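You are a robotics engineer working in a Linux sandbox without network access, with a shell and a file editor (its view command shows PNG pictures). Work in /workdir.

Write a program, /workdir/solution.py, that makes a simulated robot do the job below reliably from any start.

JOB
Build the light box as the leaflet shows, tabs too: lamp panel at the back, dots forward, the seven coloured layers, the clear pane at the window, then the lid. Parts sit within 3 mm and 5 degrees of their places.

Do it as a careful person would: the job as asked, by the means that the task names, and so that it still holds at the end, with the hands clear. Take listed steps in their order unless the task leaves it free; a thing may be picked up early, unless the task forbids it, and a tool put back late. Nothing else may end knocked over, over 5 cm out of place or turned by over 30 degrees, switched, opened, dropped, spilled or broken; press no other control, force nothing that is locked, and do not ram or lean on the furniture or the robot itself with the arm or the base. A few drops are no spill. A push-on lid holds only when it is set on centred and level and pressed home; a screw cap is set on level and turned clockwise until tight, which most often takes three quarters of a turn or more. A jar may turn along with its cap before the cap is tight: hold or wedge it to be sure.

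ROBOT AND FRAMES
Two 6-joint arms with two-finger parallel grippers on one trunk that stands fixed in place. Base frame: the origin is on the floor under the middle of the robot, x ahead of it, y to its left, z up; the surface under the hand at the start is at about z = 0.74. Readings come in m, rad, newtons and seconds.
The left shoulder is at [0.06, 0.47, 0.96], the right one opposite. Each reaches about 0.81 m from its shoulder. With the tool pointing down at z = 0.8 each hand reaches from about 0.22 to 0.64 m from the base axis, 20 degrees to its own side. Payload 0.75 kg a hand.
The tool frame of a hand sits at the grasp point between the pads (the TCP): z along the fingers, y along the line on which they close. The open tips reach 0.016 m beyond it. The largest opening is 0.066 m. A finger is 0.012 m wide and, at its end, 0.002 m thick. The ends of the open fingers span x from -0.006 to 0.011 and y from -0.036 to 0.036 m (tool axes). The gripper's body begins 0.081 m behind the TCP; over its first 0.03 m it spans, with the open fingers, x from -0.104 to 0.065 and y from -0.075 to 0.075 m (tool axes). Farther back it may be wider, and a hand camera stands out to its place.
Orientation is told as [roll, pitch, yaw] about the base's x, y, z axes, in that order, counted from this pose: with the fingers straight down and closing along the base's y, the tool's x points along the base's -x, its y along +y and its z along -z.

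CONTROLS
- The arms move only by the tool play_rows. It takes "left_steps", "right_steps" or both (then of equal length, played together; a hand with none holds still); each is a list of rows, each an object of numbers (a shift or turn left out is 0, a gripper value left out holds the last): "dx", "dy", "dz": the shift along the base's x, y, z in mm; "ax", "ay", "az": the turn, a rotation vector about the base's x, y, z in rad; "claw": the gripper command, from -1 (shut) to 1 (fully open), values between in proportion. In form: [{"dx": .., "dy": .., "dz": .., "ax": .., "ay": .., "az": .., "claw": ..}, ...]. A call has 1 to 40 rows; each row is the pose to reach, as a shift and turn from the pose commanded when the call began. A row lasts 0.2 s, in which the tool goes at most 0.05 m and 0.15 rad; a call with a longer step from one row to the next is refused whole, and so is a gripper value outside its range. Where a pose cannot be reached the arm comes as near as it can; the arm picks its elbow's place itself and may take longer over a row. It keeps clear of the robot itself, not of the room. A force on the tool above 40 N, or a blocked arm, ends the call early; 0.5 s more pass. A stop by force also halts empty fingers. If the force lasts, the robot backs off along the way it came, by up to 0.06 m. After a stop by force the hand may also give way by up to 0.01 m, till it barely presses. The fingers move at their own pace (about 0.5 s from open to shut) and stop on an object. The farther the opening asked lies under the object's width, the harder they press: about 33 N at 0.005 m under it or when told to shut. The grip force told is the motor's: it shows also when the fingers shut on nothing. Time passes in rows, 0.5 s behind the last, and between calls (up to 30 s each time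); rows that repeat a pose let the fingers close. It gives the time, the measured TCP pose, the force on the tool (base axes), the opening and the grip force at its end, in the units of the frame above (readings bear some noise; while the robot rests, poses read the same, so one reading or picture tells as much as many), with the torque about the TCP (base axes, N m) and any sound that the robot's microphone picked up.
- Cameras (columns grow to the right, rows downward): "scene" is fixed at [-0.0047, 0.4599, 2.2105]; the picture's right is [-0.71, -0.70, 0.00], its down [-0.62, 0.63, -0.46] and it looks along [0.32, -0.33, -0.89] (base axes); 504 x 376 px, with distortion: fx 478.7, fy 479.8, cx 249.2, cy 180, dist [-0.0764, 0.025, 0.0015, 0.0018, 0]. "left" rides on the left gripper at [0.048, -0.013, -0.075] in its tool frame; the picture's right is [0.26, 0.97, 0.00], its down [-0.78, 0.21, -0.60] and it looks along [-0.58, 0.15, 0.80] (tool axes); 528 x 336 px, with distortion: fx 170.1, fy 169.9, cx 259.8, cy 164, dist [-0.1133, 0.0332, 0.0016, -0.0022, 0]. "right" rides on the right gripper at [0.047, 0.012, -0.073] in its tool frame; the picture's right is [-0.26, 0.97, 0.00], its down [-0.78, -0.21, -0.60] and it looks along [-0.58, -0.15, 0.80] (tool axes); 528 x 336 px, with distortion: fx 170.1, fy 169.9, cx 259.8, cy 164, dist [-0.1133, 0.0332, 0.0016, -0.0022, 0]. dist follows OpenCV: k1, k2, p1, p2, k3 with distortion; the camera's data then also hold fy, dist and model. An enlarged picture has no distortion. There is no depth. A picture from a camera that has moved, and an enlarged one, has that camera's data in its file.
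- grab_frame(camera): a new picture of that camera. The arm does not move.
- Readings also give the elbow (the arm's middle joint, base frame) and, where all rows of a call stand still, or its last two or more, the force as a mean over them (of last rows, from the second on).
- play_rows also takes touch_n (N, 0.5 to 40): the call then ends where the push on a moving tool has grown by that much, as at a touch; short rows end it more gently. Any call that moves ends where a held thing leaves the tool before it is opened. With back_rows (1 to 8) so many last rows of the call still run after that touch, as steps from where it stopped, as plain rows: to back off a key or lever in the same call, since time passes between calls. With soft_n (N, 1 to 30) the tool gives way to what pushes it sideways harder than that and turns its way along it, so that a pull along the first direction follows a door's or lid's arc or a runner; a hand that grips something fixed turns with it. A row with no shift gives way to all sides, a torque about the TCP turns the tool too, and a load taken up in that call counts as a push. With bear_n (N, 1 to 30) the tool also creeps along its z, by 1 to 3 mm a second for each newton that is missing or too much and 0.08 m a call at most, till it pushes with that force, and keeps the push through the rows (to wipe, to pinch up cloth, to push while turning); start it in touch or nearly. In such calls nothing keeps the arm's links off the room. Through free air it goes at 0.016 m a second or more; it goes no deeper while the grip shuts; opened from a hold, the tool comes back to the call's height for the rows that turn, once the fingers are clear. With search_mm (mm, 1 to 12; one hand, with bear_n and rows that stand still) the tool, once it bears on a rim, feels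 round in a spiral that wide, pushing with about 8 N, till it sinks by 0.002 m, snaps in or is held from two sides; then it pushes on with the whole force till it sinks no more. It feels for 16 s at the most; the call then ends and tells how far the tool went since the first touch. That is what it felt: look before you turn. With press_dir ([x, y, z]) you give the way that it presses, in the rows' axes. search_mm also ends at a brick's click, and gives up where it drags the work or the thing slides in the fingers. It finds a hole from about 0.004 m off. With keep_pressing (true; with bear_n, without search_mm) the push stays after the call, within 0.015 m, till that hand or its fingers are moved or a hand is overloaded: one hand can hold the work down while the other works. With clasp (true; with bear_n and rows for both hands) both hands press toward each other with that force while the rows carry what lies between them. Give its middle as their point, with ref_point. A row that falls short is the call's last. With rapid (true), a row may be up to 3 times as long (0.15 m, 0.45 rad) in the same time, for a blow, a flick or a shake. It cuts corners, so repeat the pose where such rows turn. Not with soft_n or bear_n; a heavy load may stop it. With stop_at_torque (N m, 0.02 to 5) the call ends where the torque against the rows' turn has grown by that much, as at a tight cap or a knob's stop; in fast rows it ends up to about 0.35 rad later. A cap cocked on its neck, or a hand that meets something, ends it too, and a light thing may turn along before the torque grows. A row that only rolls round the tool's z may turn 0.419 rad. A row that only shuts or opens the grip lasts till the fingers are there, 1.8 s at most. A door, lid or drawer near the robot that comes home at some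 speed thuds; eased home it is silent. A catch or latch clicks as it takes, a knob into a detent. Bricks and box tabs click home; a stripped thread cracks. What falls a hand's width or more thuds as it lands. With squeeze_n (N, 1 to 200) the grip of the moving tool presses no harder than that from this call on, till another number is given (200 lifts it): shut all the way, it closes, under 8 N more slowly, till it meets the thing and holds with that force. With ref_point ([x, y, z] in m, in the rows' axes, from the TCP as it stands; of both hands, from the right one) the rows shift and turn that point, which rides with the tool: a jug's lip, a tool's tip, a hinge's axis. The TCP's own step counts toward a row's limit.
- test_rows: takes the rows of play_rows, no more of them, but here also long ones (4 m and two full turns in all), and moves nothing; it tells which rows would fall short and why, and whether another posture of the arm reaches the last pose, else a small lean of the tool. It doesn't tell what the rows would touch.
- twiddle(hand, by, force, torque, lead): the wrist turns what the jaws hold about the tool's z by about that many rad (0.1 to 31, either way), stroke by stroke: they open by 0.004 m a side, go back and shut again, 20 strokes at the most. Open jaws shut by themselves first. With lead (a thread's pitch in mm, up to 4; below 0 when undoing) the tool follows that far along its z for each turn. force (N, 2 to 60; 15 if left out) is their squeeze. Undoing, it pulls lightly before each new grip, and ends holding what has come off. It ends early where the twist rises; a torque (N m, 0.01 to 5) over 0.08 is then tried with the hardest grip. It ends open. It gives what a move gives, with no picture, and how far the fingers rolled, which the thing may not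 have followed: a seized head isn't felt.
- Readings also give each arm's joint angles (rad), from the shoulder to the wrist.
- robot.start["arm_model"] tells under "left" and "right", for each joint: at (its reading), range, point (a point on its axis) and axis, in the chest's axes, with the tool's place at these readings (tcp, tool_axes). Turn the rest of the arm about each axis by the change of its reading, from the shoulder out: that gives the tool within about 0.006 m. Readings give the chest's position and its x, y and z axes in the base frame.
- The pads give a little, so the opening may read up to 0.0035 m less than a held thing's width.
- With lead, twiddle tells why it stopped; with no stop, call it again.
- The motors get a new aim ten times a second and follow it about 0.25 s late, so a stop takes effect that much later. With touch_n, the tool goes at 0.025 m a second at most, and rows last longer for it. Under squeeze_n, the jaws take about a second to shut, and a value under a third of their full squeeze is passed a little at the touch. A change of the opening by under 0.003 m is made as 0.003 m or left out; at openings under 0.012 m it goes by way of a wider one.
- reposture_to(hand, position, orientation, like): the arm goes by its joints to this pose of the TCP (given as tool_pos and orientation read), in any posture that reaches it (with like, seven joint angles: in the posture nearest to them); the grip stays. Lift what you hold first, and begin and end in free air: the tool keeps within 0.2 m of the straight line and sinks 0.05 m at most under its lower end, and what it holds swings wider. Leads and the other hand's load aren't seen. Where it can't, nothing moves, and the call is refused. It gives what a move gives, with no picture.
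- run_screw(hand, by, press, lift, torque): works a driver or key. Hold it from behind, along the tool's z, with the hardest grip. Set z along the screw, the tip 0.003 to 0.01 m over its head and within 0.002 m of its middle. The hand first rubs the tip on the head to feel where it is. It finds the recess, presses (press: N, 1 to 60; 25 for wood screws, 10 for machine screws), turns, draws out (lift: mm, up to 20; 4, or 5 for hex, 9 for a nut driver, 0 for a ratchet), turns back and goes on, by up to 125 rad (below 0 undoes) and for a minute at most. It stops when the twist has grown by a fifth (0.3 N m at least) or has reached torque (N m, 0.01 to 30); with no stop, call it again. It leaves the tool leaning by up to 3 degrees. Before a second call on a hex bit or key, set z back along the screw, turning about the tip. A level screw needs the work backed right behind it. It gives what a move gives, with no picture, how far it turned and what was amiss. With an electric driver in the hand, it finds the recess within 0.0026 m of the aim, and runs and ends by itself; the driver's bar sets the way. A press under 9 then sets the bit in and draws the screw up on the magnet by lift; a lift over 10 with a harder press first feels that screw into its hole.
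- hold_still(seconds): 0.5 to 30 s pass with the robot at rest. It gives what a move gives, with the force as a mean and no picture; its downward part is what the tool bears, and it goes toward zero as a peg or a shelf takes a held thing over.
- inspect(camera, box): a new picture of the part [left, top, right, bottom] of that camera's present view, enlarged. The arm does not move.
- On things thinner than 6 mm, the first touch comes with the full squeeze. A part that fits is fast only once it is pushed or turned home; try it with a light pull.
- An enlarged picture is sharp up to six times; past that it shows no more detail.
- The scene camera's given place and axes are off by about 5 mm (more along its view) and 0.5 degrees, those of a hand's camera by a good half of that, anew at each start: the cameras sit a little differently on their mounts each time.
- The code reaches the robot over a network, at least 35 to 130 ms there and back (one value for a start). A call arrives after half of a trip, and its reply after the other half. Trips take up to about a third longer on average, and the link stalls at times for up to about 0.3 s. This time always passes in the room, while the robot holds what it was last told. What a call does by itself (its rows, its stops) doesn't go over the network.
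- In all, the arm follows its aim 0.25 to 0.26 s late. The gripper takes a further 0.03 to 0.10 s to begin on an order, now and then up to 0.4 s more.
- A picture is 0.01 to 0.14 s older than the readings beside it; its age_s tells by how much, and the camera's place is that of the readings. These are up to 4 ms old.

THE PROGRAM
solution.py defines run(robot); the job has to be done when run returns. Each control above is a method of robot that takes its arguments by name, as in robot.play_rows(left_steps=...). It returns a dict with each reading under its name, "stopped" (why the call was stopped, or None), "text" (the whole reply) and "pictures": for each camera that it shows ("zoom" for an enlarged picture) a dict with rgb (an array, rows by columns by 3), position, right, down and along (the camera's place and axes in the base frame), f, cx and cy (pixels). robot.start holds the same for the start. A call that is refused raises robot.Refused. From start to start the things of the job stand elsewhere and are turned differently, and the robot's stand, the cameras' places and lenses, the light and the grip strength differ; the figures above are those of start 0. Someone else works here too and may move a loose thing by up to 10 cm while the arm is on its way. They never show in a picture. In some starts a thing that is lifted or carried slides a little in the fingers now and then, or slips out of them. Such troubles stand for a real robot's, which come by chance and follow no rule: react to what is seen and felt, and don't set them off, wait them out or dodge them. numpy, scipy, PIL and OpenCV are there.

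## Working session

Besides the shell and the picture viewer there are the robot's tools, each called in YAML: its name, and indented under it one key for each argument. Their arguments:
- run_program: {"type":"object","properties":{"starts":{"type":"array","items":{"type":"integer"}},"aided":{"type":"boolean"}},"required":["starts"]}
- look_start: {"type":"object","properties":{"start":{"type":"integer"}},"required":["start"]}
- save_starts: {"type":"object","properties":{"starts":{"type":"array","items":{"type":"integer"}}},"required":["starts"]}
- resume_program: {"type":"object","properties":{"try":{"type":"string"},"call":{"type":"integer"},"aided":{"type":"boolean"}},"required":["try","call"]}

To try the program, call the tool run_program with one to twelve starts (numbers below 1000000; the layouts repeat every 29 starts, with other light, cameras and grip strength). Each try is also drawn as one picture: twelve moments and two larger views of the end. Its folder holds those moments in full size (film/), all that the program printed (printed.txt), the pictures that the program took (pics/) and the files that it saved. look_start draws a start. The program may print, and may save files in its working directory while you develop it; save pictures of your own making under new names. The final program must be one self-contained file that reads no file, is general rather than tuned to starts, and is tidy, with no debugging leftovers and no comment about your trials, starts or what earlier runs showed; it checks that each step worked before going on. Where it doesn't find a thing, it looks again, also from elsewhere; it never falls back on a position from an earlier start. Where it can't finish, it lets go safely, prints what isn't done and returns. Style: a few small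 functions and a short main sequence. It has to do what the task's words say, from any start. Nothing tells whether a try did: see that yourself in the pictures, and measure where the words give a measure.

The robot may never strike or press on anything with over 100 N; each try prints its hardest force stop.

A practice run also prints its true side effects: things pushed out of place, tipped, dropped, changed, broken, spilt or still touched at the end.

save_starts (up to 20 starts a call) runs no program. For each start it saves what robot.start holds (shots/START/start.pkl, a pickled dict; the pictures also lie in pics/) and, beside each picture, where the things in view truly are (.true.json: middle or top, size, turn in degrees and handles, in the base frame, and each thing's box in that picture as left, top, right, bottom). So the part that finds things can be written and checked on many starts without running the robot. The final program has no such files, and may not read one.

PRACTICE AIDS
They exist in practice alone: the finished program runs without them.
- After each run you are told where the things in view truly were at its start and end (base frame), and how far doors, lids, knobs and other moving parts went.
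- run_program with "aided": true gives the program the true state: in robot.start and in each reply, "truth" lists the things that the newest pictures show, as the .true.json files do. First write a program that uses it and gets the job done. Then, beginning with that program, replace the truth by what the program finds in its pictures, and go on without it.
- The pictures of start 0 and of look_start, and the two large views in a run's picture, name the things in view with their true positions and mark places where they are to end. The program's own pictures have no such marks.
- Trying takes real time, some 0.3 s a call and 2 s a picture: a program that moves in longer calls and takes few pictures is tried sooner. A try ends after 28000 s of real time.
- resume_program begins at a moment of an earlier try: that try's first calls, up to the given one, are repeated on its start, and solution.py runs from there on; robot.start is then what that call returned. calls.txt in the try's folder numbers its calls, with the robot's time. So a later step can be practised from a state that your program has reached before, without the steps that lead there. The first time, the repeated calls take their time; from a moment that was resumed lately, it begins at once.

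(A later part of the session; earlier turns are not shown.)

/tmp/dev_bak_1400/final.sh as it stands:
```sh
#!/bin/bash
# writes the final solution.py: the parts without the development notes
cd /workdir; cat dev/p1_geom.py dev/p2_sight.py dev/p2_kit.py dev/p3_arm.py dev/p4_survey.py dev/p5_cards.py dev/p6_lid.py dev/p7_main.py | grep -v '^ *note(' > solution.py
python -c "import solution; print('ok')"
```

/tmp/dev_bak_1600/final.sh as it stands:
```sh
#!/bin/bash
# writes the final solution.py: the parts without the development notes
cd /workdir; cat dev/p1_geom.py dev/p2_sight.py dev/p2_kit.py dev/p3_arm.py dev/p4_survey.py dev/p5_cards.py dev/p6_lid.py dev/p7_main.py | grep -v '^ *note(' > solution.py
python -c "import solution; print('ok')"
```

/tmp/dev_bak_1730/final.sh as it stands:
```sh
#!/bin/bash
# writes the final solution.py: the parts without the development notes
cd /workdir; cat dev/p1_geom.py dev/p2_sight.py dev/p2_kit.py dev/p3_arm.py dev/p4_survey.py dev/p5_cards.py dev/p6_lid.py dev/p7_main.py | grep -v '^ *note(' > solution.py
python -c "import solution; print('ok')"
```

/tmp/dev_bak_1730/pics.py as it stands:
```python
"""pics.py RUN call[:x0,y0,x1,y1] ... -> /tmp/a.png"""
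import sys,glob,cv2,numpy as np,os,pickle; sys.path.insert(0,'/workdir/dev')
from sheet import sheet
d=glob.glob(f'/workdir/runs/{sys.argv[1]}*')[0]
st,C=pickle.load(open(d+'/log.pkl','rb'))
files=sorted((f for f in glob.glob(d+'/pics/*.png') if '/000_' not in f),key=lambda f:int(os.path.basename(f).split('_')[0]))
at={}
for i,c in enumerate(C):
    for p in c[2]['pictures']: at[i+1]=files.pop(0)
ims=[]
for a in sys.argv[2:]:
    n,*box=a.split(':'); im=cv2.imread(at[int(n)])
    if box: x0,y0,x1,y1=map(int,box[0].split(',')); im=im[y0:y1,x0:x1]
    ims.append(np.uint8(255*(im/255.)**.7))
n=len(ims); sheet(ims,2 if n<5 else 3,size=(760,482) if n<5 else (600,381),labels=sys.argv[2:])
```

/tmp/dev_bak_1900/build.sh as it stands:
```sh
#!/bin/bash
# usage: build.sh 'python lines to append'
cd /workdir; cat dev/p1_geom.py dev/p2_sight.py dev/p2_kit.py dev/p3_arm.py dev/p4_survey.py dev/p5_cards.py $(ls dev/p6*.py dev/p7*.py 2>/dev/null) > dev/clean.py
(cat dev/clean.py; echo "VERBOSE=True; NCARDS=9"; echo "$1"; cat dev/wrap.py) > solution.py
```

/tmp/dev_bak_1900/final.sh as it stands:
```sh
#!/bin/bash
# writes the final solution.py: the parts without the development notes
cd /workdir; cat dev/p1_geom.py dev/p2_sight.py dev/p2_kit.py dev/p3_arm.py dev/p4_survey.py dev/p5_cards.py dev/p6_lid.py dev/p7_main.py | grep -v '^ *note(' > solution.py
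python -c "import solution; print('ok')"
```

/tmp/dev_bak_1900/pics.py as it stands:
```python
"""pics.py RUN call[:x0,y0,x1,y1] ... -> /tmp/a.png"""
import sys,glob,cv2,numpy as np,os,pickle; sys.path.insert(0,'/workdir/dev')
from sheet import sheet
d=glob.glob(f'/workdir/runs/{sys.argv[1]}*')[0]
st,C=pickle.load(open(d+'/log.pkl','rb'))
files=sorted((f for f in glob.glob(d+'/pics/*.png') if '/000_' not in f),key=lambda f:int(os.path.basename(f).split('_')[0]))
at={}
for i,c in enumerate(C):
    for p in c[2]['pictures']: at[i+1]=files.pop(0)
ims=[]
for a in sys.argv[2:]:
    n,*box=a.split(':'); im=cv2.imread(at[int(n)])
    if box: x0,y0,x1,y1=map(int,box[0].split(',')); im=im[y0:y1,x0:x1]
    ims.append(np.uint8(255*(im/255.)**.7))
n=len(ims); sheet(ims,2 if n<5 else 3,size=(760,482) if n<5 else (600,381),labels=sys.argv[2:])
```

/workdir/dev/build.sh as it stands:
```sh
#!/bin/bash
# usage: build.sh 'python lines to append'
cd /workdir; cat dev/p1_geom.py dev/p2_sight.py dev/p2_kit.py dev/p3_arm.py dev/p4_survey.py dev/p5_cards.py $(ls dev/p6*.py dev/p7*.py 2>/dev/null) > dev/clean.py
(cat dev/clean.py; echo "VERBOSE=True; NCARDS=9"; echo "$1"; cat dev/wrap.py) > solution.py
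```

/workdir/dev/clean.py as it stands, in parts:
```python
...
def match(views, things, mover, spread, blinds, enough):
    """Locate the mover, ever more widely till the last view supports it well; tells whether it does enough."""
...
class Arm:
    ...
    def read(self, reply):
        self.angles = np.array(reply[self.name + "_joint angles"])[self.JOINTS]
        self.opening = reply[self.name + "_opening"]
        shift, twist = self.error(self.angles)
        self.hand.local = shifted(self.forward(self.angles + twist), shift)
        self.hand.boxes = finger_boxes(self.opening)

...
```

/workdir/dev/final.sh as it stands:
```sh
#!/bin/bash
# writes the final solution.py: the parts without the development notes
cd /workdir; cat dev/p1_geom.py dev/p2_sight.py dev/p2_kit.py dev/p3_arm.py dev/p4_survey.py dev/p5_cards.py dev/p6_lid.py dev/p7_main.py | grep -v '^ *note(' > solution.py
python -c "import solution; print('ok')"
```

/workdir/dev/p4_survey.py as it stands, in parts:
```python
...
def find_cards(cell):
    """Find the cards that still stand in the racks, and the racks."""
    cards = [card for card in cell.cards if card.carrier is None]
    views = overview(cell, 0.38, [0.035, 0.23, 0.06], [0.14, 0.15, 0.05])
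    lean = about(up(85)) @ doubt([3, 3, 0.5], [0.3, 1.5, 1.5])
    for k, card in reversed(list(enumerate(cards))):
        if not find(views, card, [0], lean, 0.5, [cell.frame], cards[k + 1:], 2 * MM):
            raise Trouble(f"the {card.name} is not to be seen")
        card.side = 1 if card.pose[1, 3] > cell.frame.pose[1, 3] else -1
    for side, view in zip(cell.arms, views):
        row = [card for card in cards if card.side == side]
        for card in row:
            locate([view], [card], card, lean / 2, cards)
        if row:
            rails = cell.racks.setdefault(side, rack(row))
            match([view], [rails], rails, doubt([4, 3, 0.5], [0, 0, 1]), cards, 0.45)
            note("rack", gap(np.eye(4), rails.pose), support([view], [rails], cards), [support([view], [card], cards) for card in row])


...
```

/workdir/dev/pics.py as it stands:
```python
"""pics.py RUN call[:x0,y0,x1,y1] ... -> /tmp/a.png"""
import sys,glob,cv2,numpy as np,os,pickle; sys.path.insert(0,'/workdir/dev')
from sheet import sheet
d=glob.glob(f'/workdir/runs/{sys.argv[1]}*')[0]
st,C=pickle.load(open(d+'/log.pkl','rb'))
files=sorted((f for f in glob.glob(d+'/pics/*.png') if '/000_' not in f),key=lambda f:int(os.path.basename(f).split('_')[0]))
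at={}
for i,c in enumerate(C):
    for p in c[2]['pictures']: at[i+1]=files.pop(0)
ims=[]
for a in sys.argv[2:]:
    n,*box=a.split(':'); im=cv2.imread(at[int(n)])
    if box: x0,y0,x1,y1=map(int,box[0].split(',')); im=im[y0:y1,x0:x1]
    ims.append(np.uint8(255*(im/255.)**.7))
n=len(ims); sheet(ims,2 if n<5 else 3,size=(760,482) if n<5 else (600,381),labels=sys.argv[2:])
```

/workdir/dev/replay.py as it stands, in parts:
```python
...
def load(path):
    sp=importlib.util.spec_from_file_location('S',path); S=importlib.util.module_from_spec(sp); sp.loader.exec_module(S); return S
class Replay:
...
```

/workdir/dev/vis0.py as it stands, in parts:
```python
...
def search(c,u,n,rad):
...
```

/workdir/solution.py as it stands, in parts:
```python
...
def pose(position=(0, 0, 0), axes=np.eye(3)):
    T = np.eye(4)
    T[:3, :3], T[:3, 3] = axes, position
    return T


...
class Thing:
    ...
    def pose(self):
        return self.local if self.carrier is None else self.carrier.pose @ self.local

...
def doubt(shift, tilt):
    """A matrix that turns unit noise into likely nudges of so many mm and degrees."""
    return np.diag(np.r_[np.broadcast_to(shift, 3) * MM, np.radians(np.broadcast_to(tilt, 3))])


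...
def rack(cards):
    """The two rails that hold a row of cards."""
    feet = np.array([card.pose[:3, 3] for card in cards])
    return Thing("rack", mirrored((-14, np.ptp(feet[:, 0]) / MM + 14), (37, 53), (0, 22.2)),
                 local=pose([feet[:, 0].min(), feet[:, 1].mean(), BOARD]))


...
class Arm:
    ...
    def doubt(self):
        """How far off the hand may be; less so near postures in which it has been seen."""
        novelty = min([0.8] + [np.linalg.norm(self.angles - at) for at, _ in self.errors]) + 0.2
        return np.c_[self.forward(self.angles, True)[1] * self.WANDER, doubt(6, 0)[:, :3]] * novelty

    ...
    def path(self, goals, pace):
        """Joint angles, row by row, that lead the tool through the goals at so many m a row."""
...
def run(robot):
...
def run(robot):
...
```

```bash
cd /workdir; grep -B3 "TROUBLE the .* camera does not\|TROUBLE the clear pane is not\|TROUBLE the fingers missed the green" runs/04[2-6]*/notes.txt | cut -c6-150; grep -c "pink layer is not to be" runs/04[2-6]*/notes.txt | grep -v ":0"
```

```text
042_start186/notes.txt-[168]   poor left hand 2.5 [ 0.1  0.3  0.3 -1.   2.4  1.4] 0.33
042_start186/notes.txt-[168]   poor left hand 6 [ 1.5  0.2  0.3 -1.2  7.3 -0.9] 0.31
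042_start186/notes.txt-[168]   poor left hand 6 [ 1.4  0.3  0.5 -1.   7.2 -0.6] 0.3
042_start186/notes.txt:[168] TROUBLE the left camera does not show the frame where it should be

043_start202/notes.txt-[93]   poor right hand 2.5 [ 21.3  -6.2   6.  -19.   12.3  -8.8] 0.49
043_start202/notes.txt-[93]   poor right hand 6 [  -6.3  -73.8  -13.2 -230.4  130.9  189.2] 0.16
043_start202/notes.txt-[93]   poor right hand 6 [  11.6  -93.   -39.1 -314.   153.1   98.8] 0.17
043_start202/notes.txt:[93] TROUBLE the right camera does not show the pink layer where it should be

043_start202/notes.txt-[344] near green [  -8.8   -3.3   -9.6   45.9 -111.9   12.8] [-1.5 18.2 13.1] 0.34
043_start202/notes.txt-[346] near green [ -8.9  -3.2  -8.7  37.8 -98.2  22.4] [-0.3 -0.6  1.3] 0.3
043_start202/notes.txt-[348] near green [ -9.2  -3.1  -7.6  26.1 -89.1  36.6] [0.3 0.3 0.4] 0.32
043_start202/notes.txt:[350] TROUBLE the fingers missed the green layer

043_start202/notes.txt-[546]   poor right hand 2.5 [ 1.3 -0.1 -2.5  8.3  9.7 10.7] 0.53
043_start202/notes.txt-[546]   poor right hand 6 [ 3.8 -1.4 -2.5 13.6 29.6 30.2] 0.48
043_start202/notes.txt-[546]   poor right hand 6 [ 3.6 -1.9 -1.5 14.2 36.8 31.6] 0.44
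043_start202/notes.txt:[546] TROUBLE the right camera does not show the clear pane where it should be

043_start204/notes.txt-[414]   poor right hand 2.5 [-9.3 14.8 -7.2 26.3  2.7 20.5] 0.47
043_start204/notes.txt-[414]   poor right hand 6 [-16.5  15.3  -0.3  -3.7 -24.3  -6. ] 0.44
043_start204/notes.txt-[414]   poor right hand 6 [-17.6  13.1   0.2 -11.4 -39.7  15.1] 0.49
043_start204/notes.txt:[414] TROUBLE the right camera does not show the blue layer where it should be

043_start206/notes.txt-[524] held purpl [-0.8 -0.8 75.9 -2.1 -6.9  3.3] [  0.4  -0.2  -1.4  11.6 -27.3  -4.9] [0.6, 0.92] [0.82, 0.88]
043_start206/notes.txt-[530] seated True [-0.1  0.1 -0.2 -1.4 -0.2 -0. ] 0.85 [0.1 0.1 0.3]
043_start206/notes.txt-[532] rack [-32.7  42.7  87.2  26.2 -90.5 102.9] 0.64 0.24
043_start206/notes.txt:[532] TROUBLE the clear pane is not where it stood

043_start250/notes.txt-[273]   poor left hand 2.5 [  5.5  -4.6   0.7  10.3 -16.2   7.3] 0.51
043_start250/notes.txt-[273]   poor left hand 6 [  5.6  -4.    0.8   5.9 -13.7   7.9] 0.48
043_start250/notes.txt-[273]   poor left hand 6 [  5.5  -4.4   1.   10.2 -15.4   6.8] 0.48
043_start250/notes.txt:[273] TROUBLE the left camera does not show the teal layer where it should be

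044_start202/notes.txt-[88]   poor right hand 2.5 [ 22.8  -5.2   4.9 -21.6   9.8  14.1] 0.51
044_start202/notes.txt-[88]   poor right hand 6 [ -14.3  -52.4  -48.8 -201.2   41.3  205.1] 0.12
044_start202/notes.txt-[88]   poor right hand 6 [  -0.4  -67.   -67.8 -277.4   74.4  100.7] 0.24
044_start202/notes.txt:[88] TROUBLE the right camera does not show the pink layer where it should be

044_start254/notes.txt-[385]   poor right hand 2.5 [-18.3   6.9  -3.3   9.6  -0.8 -20.7] 0.48
044_start254/notes.txt-[385]   poor right hand 6 [-14.8   6.2   5.6 -23.5  11.5  -9.4] 0.37
044_start254/notes.txt-[385]   poor right hand 6 [-18.6   6.8  -2.3   6.6   0.8 -22.5] 0.44
044_start254/notes.txt:[385] TROUBLE the right camera does not show the blue layer where it should be

045_start215/notes.txt-[275]   poor right hand 2.5 [-1.   2.1 -7.  25.6  0.4 -5. ] 0.52
045_start215/notes.txt-[275]   poor right hand 6 [-0.8  2.1 -7.4 26.6  1.6 -2.7] 0.51
045_start215/notes.txt-[275]   poor right hand 6 [-1.   2.2 -7.3 26.3  0.5 -5.1] 0.5
045_start215/notes.txt:[275] TROUBLE the right camera does not show the blue layer where it should be
runs/043_start201/notes.txt:8
```

```bash
cd /workdir; cat dev/replay.py | head -60; python dev/pics.py 045_start215 275 295 297
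```

```text
"""replay.py RUN [calls to draw...]: runs /workdir/solution.py on the logged replies"""
import sys,pickle,glob,cv2,os,importlib.util,numpy as np
sys.path.insert(0,'/workdir/dev')
from dbg import ov; from sheet import sheet
class End(BaseException): pass
def load(path):
    sp=importlib.util.spec_from_file_location('S',path); S=importlib.util.module_from_spec(sp); sp.loader.exec_module(S); return S
class Replay:
    replay=True
    class Refused(Exception): pass
    def __init__(s,d,last=1e9):
        s.d=d; s.start,s.calls=pickle.load(open(d+'/log.pkl','rb')); s.i=0; s.last=last
        s.files=sorted((f for f in glob.glob(d+'/pics/*.png') if '/000_' not in f),key=lambda f:int(os.path.basename(f).split('_')[0]))
    def __getattr__(s,name):
        def call(**k):
            if s.i>=min(len(s.calls),s.last): raise End
            n,kk,r=s.calls[s.i]; s.i+=1
            if n!=name: print('diverged at',s.i,n,name); raise End
            r=dict(r); r['pictures']={c:dict(p,rgb=cv2.imread(s.files.pop(0))[:,:,::-1]) for c,p in r['pictures'].items()}
            return r
        return call
if __name__=='__main__':
    d=glob.glob(f'/workdir/runs/{sys.argv[1]}*')[0]; want=[int(a) for a in sys.argv[2:]]
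    S=load(d+'/solution.py' if os.environ.get('OLD') else '/workdir/solution.py'); ims={}; R=Replay(d,max(want) if want else 1e9)
    if want and not os.environ.get('V'): S.note=lambda *a:None; S.VERBOSE=False
    def hook(views,things,mover,blinds):
        for j,v in enumerate(views):
            if not hasattr(v,'n'): v.n=len(S.CALLS)-(len(views)-1-j)
            if v.n in want:
                v.all=getattr(v,'all',[])+[t for t in things if t not in getattr(v,'all',[])]
                ims[v.n]=ov(v,v.all,blinds)
    S.HOOK=hook
    try: S.run(R)
    except End: pass
    if ims: sheet(list(ims.values()),2 if len(ims)<5 else 3,size=(800,508) if len(ims)<5 else (640,406),labels=list(ims))Traceback (most recent call last):
  File "/workdir/dev/pics.py", line 12, in <module>
    n,*box=a.split(':'); im=cv2.imread(at[int(n)])
                                       ~~^^^^^^^^
KeyError: 295
```

View /tmp/a.png

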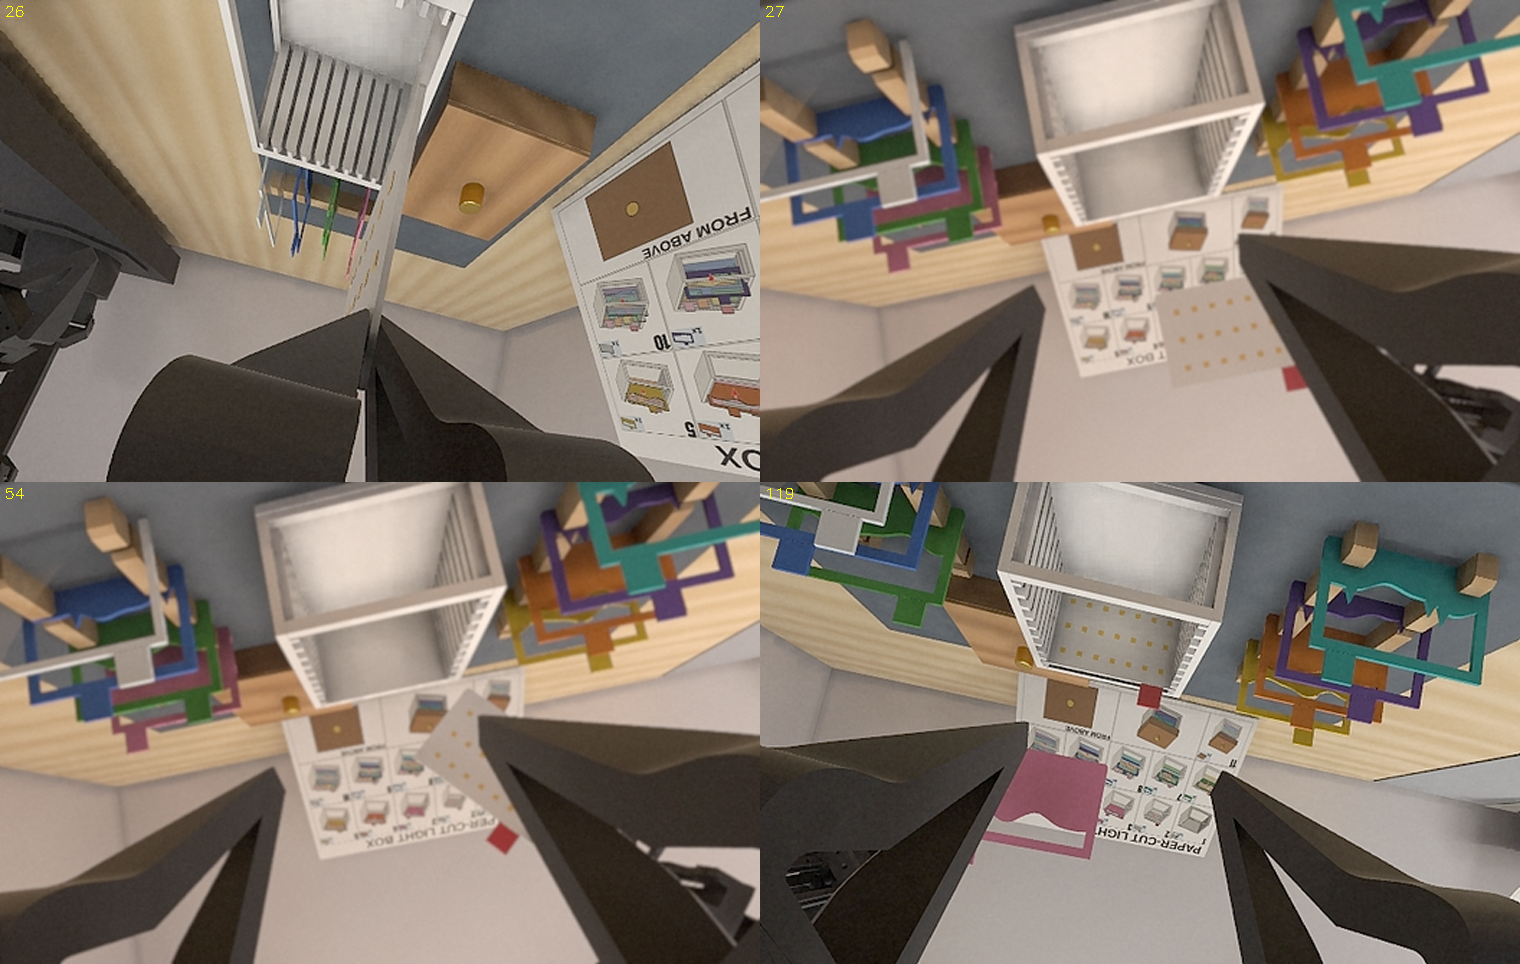

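```bash
cd /workdir; sed -n 150,186p runs/045_start215/notes.txt | grep -v poor | cut -c1-130 | tail -14; OLD=1 python dev/replay.py 045_start215 275 294 296 298 2>&1 | tail -3
```

```text
[286] frame left [499.9  38.1 748.   -0.    0.    1.5] 0.91
[292] find clear pane 0.54/0.67 0.56/0.59 0.53/0.62
[292]   at [ 440.3 -167.8  747.9    0.   -17.3    3.3]
[292] find purple layer 0.96/0.88 0.38/0.27 0.49/0.19
[292]   at [494.3 243.4 748.1   0.9  45.7  -2.4]
[292] find blue layer 0.73/0.94 0.43/0.33 0.44/0.17
[292]   at [ 470.  -167.6  748.    -0.2    4.9   -0. ]
[292] rack [453.4 243.3 748.    0.   -0.    2.8] 0.89 [0.84]
[292] rack [ 433.  -168.3  748.    -0.     0.     1. ] 0.82 [0.98, 0.61]
[294] rack [-28.2 -30.6  90.3   6.2  16.3  -8.7] 0.64 0.76
[296] rack [  0.8 -21.1  17.8  -4.2  -2.4   8.8] 0.66 0.8
[298] rack [ 0.7 -0.4  0.6  1.7 -7.3  1. ] 0.64 0.73
[305] grip blue  False [-0.2  0.1 -0.7 -2.1  1.4 -0.9] [1.0, 1.0, 1.0, 0.38, 0.38, 0.4, 0.36, 0.35, 0.38, 0.6]
[309] held blue  [  0.2 -10.  129.4  -4.2  -2.3   3.3] [ 0.  -0.1 -0.4 -1.4  2.3 -1.2] [0.79, 0.98] [0.78, 0.9]
Trouble: the fingers missed the lamp panel
Trouble: the right camera does not show the blue layer where it should be
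```

View /tmp/a.png

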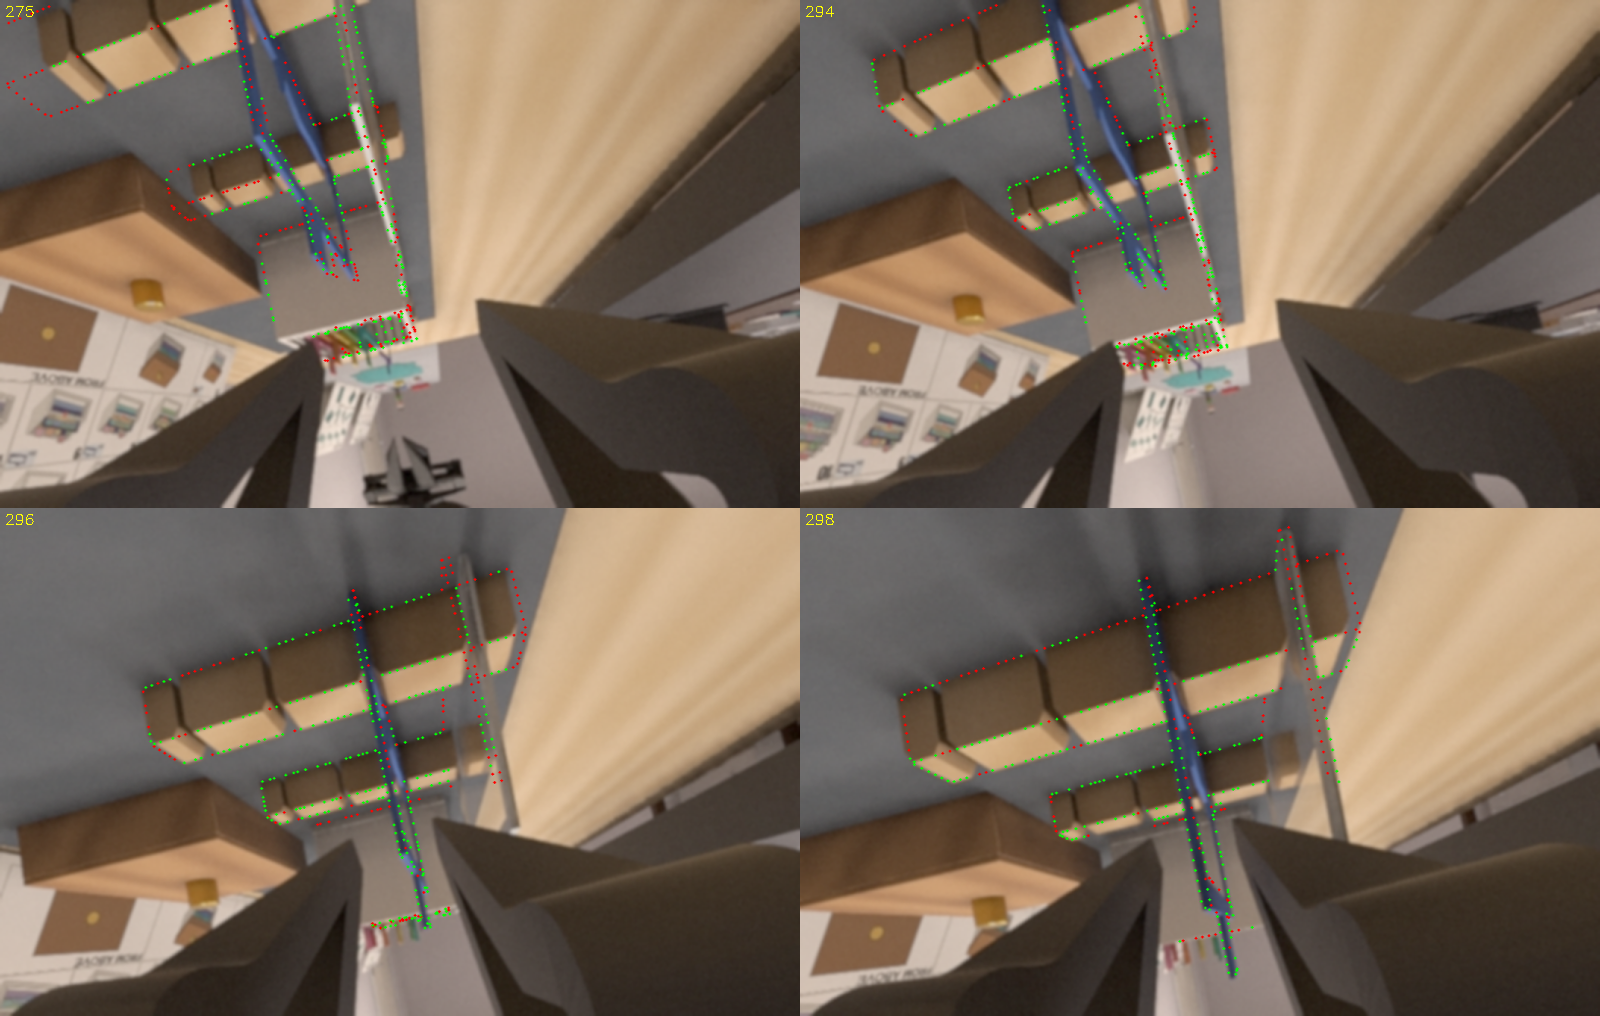

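```bash
cd /workdir; sed -n 1,28p runs/045_start215/notes.txt | cut -c1-130 | grep -v calib;  sed -n 84,96p runs/045_start215/notes.txt | cut -c1-130 ; grep -n "rack" runs/045_start215/notes.txt | cut -c1-120
```

```text
[7] find frame 1.06/0.83 1.00/0.58 0.96/0.20
[7]   at [498.7  24.5 747.3  -5.1   2.7   2.1]
[8] frame scene [500.6  29.3 748.   -0.    0.   -0.4] 0.8
[14] find clear pane 0.97/0.72 0.63/0.46 0.68/0.25
[14]   at [ 436.  -175.9  748.1   -0.1   26.1   -1.6]
[14] find purple layer 0.95/0.97 0.39/0.53 0.34/0.49
[14]   at [497.3 234.9 748.1   0.3  13.5  -0.2]
[14] find blue layer 0.96/0.94 0.46/0.34 0.42/0.18
[14]   at [ 470.6 -176.3  748.    -0.1   -2.4   -1.8]
[14] find teal layer 0.98/0.92 0.62/0.60 0.47/0.31
[14]   at [455.1 235.  748.1   0.8  37.3  -0.1]
[14] find green layer 0.95/0.90 0.51/0.67 0.36/0.24
[14]   at [ 507.4 -176.2  748.1    0.3   10.3   -2.9]
[14] find yellow layer 0.96/0.86 0.49/0.81 0.36/0.39
[14]   at [576.2 234.9 748.1   0.3  25.    6. ]
[14] find orange layer 0.94/0.99 0.61/0.71 0.66/0.25
[14]   at [537.  234.9 748.1  -0.   15.8   0.8]
[14] find pink layer 0.98/0.80 0.54/0.76 0.50/0.80
[14]   at [ 542.4 -176.4  748.    -0.5    3.1    8.1]
[14] find lamp panel 0.67/1.00 0.65/0.90 0.28/0.92
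[14]   at [618.9 235.  748.    0.1   4.   -0.4]
[14] rack [453.9 235.  748.    0.   -0.   -2.3] 0.82 [1.0, 1.0, 1.0, 0.92, 1.0]
[14] rack [ 445.2 -176.4  748.1   -0.     0.     0.2] 0.74 [0.77, 0.92, 0.92, 0.73]
[16] rack [-23.3  30.2  86.6 -13.9 -14.   37.5] 0.9 0.92
[18] rack [-0.2 17.9 18.3  1.2  0.2 -6.3] 0.91 0.93
[20] rack [-1.3 -2.9 -0.5  1.1  0.2 -2.8] 0.91 0.92
[139] seated True [-0.  -0.1 -0.   1.8  0.3  0.1] 0.94 [0.  0.1 0.1]
[141]   poor left hand 1 [ 9.   0.   2.2 14.6  5.4 -6.2] 0.65
[141] rack [-17.9  28.6  86.9  14.   16.7  46.5] 0.88 0.93
[143] rack [ -0.4  19.6  16.8   1.7 -10.8  -6.7] 0.85 0.92
[145] rack [-1.1 -1.6  0.4 -0.3 -2.9 -7.7] 0.89 0.91
[152] grip orang False [ 1.3  1.8 -0.7 -3.9  6.  -7.1] [0.99, 0.99, 0.99, 0.39, 0.17, 0.31, 0.35, 0.27, 0.57, 0.52]
[156] held orang [  0.6  10.9 130.8   0.8  -7.6  -6.2] [ 1.3  0.2 -0.9  4.9  5.4  4.5] [0.79, 0.96] [0.91, 0.81]
[160] held orang [ 0.2  2.5 92.2 -1.7  2.6  2.6] [ 1.1  0.2 -1.1  5.6  4.5  4.4] [0.74, 0.99] [0.89, 0.8]
[163] held orang [-0.4  1.8 91.2 -2.1  6.8  2.5] [ 1.2  0.3 -1.   6.1  5.1  2. ] [0.83, 0.94] [0.9, 0.81]
[166] held orang [-0.5  0.3 75.  -8.3 -8.4 -0.6] [ 1.6  0.2 -0.7 -2.4 -0.1  5.6] [0.83, 1.0] [0.87, 0.82]
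[172] seated True [ 0.1 -0.1 -0.1 -1.6 -1.3  0.5] 0.85 [0.1 0.1 0.2]
[174] rack [-27.5  24.9  89.7  -4.    5.7   0.8] 0.83 0.96
[176] rack [ 0.3 17.  18.6 -8.1 -5.4 -9.9] 0.89 0.87
24:[14] rack [453.9 235.  748.    0.   -0.   -2.3] 0.82 [1.0, 1.0, 1.0, 0.92, 1.0]
25:[14] rack [ 445.2 -176.4  748.1   -0.     0.     0.2] 0.74 [0.77, 0.92, 0.92, 0.73]
26:[16] rack [-23.3  30.2  86.6 -13.9 -14.   37.5] 0.9 0.92
27:[18] rack [-0.2 17.9 18.3  1.2  0.2 -6.3] 0.91 0.93
28:[20] rack [-1.3 -2.9 -0.5  1.1  0.2 -2.8] 0.91 0.92
64:[108] rack [-22.8 -26.8  95.3  12.6  21.4  28.2] 0.69 0.75
71:[110] rack [ -0.4 -17.6  16.7   2.4   1.6   5.8] 0.64 0.77
78:[112] rack [-1.1  1.1  0.1 -2.6  0.4  5.2] 0.66 0.77
86:[141] rack [-17.9  28.6  86.9  14.   16.7  46.5] 0.88 0.93
87:[143] rack [ -0.4  19.6  16.8   1.7 -10.8  -6.7] 0.85 0.92
88:[145] rack [-1.1 -1.6  0.4 -0.3 -2.9 -7.7] 0.89 0.91
95:[174] rack [-27.5  24.9  89.7  -4.    5.7   0.8] 0.83 0.96
96:[176] rack [ 0.3 17.  18.6 -8.1 -5.4 -9.9] 0.89 0.87
97:[178] rack [-3.4 -2.1 -0.7  4.   0.4 -2.5] 0.9 0.89
98:[180] rack [ 1.6  0.8  1.5 -0.6 -0.7  6.3] 0.88 0.87
110:[206] rack [-25.4 -23.2  92.8  25.8  17.6  18. ] 0.68 0.67
117:[208] rack [ -2.2 -19.6  17.2  -2.6   0.2   2.9] 0.59 0.76
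124:[210] rack [-1.4 -0.3  0.2 -6.  -0.2 -0.3] 0.54 0.72
133:[239] rack [-29.6  28.6  86.4   3.9  -8.6  36.9] 0.77 0.84
134:[241] rack [ 1.7 20.2 18.8 -1.9 -0.3 -2.7] 0.79 0.86
135:[243] rack [-2.6 -1.2 -2.  -0.6  4.9 -7.4] 0.8 0.86
136:[245] rack [ 3.7  0.7  3.1 -0.7 -6.6 11.7] 0.8 0.82
137:[247] rack [-3.5 -1.2 -1.8  3.   4.4 -9. ] 0.8 0.82
138:[249] rack [ 1.2  0.9  0.1 -3.5  2.4  1. ] 0.81 0.85
162:[292] rack [453.4 243.3 748.    0.   -0.    2.8] 0.89 [0.84]
163:[292] rack [ 433.  -168.3  748.    -0.     0.     1. ] 0.82 [0.98, 0.61]
170:[294] rack [-28.2 -30.6  90.3   6.2  16.3  -8.7] 0.64 0.76
177:[296] rack [  0.8 -21.1  17.8  -4.2  -2.4   8.8] 0.66 0.8
184:[298] rack [ 0.7 -0.4  0.6  1.7 -7.3  1. ] 0.64 0.73
191:[327] rack [-25.7  27.1  92.1   6.3 -11.2  30.6] 0.84 0.86
192:[329] rack [ 1.6 20.9 18.6  0.5 -3.3  0.4] 0.83 0.8
193:[331] rack [-2.1 -1.6 -2.7 -0.1  4.5 -4.5] 0.82 0.82
199:[357] rack [-27.2 -22.3  95.3  21.2  11.7   3.1] 0.68 0.76
206:[359] rack [ -0.3 -20.8  19.1   1.5  -8.5   5.2] 0.67 0.61
213:[361] rack [-1.4  0.6  0.6 -5.7 -1.4 -0.1] 0.67 0.61
```

```bash
cd /workdir; python - <<'E'
import re,glob,numpy as np
R=[]
for f in sorted(glob.glob('/workdir/runs/0[34]*/notes.txt')):
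    L=open(f).read().splitlines(); at={}; racks=[]
    for i,l in enumerate(L):
        m=re.match(r'\[(\d+)\] find (\w+)',l)
        if m and m[2] not in('frame','lid') and m[2] not in at: at[m[2]]=np.array(re.search(r'at \[([^\]]*)',L[i+1])[1].split(),float)
        m=re.match(r'\[(\d+)\] rack \[([^\]]*)\] ([\d.]+) \[',l)
        if m: racks.append((np.array(m[2].split(),float),float(m[3])))
        if len(racks)==2: break
    if len(racks)==2 and len(at)==9:
        lx=np.mean([at[k][0]-d for k,d in (('teal',0),('purple',40),('orange',80),('yellow',120),('lamp',160))])
        rx=np.mean([at[k][0]-d for k,d in (('clear',0),('blue',33),('green',70),('pink',105))])
        R.append((racks[0][0][0]-lx,racks[0][1],racks[1][0][0]-rx,racks[1][1],f.split('/')[-2], racks[0][0][0]-at['teal'][0], racks[1][0][0]-at['clear'][0]))
a=np.array([r[:4]+r[5:] for r in R]); print(len(a),np.round(a.mean(0),2),np.round(a.std(0),2))
for r in R:
    if abs(r[0]-a[:,0].mean())>2.5 or abs(r[2]-a[:,2].mean())>2.5 or abs(r[5])>3.5 or abs(r[6])>3.5: print(np.round(r[:4],2),r[4],np.round(r[5:],1))
E
```

```text
67 [-2.24  0.76 -1.67  0.8  -0.22  0.26] [2.66 0.07 2.93 0.07 2.74 2.84]
[7.82 0.78 7.25 0.71] 030_start125 [10.2  5.3]
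[-3.16  0.77  1.05  0.62] 034_start181 [-1.6  2.2]
[ 8.06  0.58 -3.2   0.85] 042_start200 [10.2 -1.7]
[ 8.6   0.7  -2.2   0.91] 042_start33 [10.5  1.5]
[-1.96  0.64  0.28  0.72] 043_start201 [0.1 4.1]
[ 7.68  0.68 -1.18  0.79] 044_start221 [10.2  0.1]
[-2.78  0.82  8.17  0.63] 045_start210 [-1.   8.7]
[-3.    0.82  8.1   0.74] 045_start215 [-1.2  9.2]
[-3.14  0.82  0.88  0.74] 045_start217 [-1.1  2.3]
[-2.74  0.8   8.9   0.71] 045_start219 [-1.2 11.4]
[-3.3   0.73  8.25  0.83] 046_start196 [-0.1  9.3]
```

```bash
cd /workdir; python - <<'E'
p='dev/p4_survey.py'; s=open(p).read()
old='''            rails = cell.racks.setdefault(side, rack(row))
            match([view], [rails], rails, doubt([4, 3, 0.5], [0, 0, 1]), cards, 0.45)
'''
new='''            spread = doubt([4 if side in cell.racks else 1.5, 3, 0.5], [0, 0, 1])
            rails = cell.racks.setdefault(side, rack(row))
            match([view], [rails], rails, spread, cards, 0.45)
'''
assert old in s; open(p,'w').write(s.replace(old,new))
E
dev/build.sh "VERBOSE=False"
cat > /tmp/rk.py <<'E'
import sys,glob,numpy as np
sys.path.insert(0,'/workdir/dev')
from replay import *
from multiprocessing import Pool
def one(d):
    S=load('/workdir/solution.py'); out=[]
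    def note(*a):
        if a[0]=='rack' and isinstance(a[-1],list): out.append((a[1][0]*1000,a[2]))
    S.note=note; fc=S.find_cards; res={}
    def find_cards(cell):
        fc(cell); res.update({c.name.split()[0]:c.pose[0,3]*1000 for c in cell.cards}); raise End
    S.find_cards=find_cards
    try: S.run(Replay(d,30))
    except End: pass
    if len(out)<2: return d,None
    lx=np.mean([res[k]-x for k,x in (('teal',0),('purple',40),('orange',80),('yellow',120),('lamp',160))])
    rx=np.mean([res[k]-x for k,x in (('clear',0),('blue',33),('green',70),('pink',105))])
    return d,np.round([out[0][0]-lx,out[0][1],out[1][0]-rx,out[1][1]],2)
if __name__=='__main__':
    ds=sorted(sum((glob.glob(f'/workdir/runs/{a}*') for a in sys.argv[1:]),[]))
    for d,r in Pool(4).map(one,ds): print(d.split('/')[-1],r)
E
nproc; OMP_NUM_THREADS=1 python /tmp/rk.py 045 046 044 042_start200 042_start33 043_start201 2>&1 | tail -30
```

```text
2
042_start200 [-3.54  0.65 -2.99  0.83]
042_start33 [-2.94  0.74 -2.05  0.91]
043_start201 [-3.25  0.85 -2.12  0.86]
044_start201 [-3.09  0.78 -2.2   0.77]
044_start202 [-2.07  0.63 -2.67  0.8 ]
044_start207 [-3.24  0.73 -2.8   0.78]
044_start221 [-3.72  0.67 -2.46  0.83]
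044_start254 [-3.2   0.64 -2.95  0.87]
045_start208 [-2.47  0.76 -2.57  0.8 ]
045_start209 [-2.27  0.68 -3.2   0.78]
045_start210 [-2.64  0.82 -3.09  0.73]
045_start211 [-3.24  0.71 -2.32  0.81]
045_start212 [-2.61  0.78 -3.06  0.89]
045_start213 [-2.5   0.74 -2.64  0.82]
045_start214 [-2.6   0.82 -2.45  0.81]
045_start215 [-2.64  0.83 -3.26  0.76]
045_start216 [-2.29  0.72 -2.85  0.74]
045_start217 [-2.97  0.84  0.8   0.71]
045_start218 [-2.3   0.73 -2.05  0.72]
045_start219 [-2.38  0.74 -2.52  0.89]
046_start196 [-3.26  0.71 -2.88  0.84]
046_start205 [-2.38  0.85 -2.74  0.81]
046_start215 [-2.08  0.73 -1.58  0.71]
```

```bash
cd /workdir; dev/final.sh; wc -l solution.py; grep -n "note(\|truth\|VERBOSE\|open(\|pickle" solution.py; awk 'length>120' solution.py; python -m pyflakes solution.py 2>&1 | head; cp solution.py /tmp/final_1930.py; sed -n '/^def swings/,/^def insert_card/p' solution.py
```

```text
ok
1146 solution.py
python3.13: No module named pyflakes
def swings(cell, eye, card):
    """Fit the held card to that hand's view, from each angle it may have swung by: pairs of support and pose."""
    view, known, fits = sight(cell, eye, cell.built(), eye.camera.look(TALL_BOX)), card.local, []
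    for angle in np.arange(-0.6 if slipped(card) else 0, 1.4, 0.15):
        card.local = pose(up(np.clip(25 * angle, 0, 12)), turn([0, angle, 0])) @ inv(corner_grip(card.side))
        locate([view], [card], card, about(-card.local[:3, 3]) @ doubt([5, 4, 6], [2, 5, 2]), cell.hands())
        fits.append((support([view], [card], cell.hands()), card.local))
    card.local = known
    return fits


def check_grip(cell, arm, card):
    """Show the card to the other hand's camera, so high that it clears the frame even if it has swung down."""
    other, proper = cell.arms[-arm.side], inv(corner_grip(arm.side))
    watch(cell, other.side, card)
    arm.move(cell.frame.pose @ shifted(card.seat, [0, arm.side * 0.05, 0.175]) @ corner_grip(arm.side))
    sight(cell, arm, cell.built(), arm.camera.look(WIDE_BOX))
    fits = [(0.58, proper)] + swings(cell, other, card)
    if all(edges < 0.75 for edges, _ in fits):
        other.move(cell.frame.pose @ pointing([-0.15, other.side * 0.03, 0.26], arm.side * 0.35, 0.68))
        fits += swings(cell, other, card)
    _, card.local = max(fits, key=lambda fit: fit[0])
    if not slipped(card):
        card.local = proper


def leaning(tool, least, most):
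    """The tool pose, turned about its pads as far as is needed to keep its lean within bounds."""
    lean = np.arccos(-tool[2, 2])
    return tool @ pose(up(7), turn([0, lean - np.clip(lean, least, most), 0])) @ pose(up(-7))


def hand_over(cell, arm, card):
    """Pass a card to the other hand, which takes it afresh by its free corner. A card that has swung
    down may hang by a mere tip, so it is passed as it hangs and set upright by the new grip."""
    def grip():
        return leaning(card.pose @ corner_grip(other.side), 0.65, 1.1)

    def look(slide):
        view = sight(cell, other, cell.built(), other.camera.look(FRONT_BOX))
        locate([view], [card], card, about(-card.local[:3, 3]) @ card.play * slide, cell.built() + cell.hands())
        return support([view], [card], cell.built() + cell.hands())

    other, tool = cell.arms[-arm.side], leaning(cell.frame.pose @ inv(card.local), 0.55, 0.87)
    meeting = place(cell.frame.pose, [min(card.seat[0, 3], -0.02), 0, 0.2]) * [1, 0.5, 1]
    watch(cell, other.side, card)
    arm.move(shifted(tool, meeting - place(tool @ card.local, up(42))), pace=0.015)
    if look(3) < 0.5:
        raise Trouble(f"the {card.name} is not where the hand should hold it")
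    other.move(back(grip(), 90), claw=NARROW)
    for short in (40, 25, 0, 0):
        other.move(back(grip(), short), pace=0.01)
        look(1.5)
    take(other, card, 2)
    let_go(arm, card, NARROW, other.hand)


def insert_card(cell, arm, card):
```

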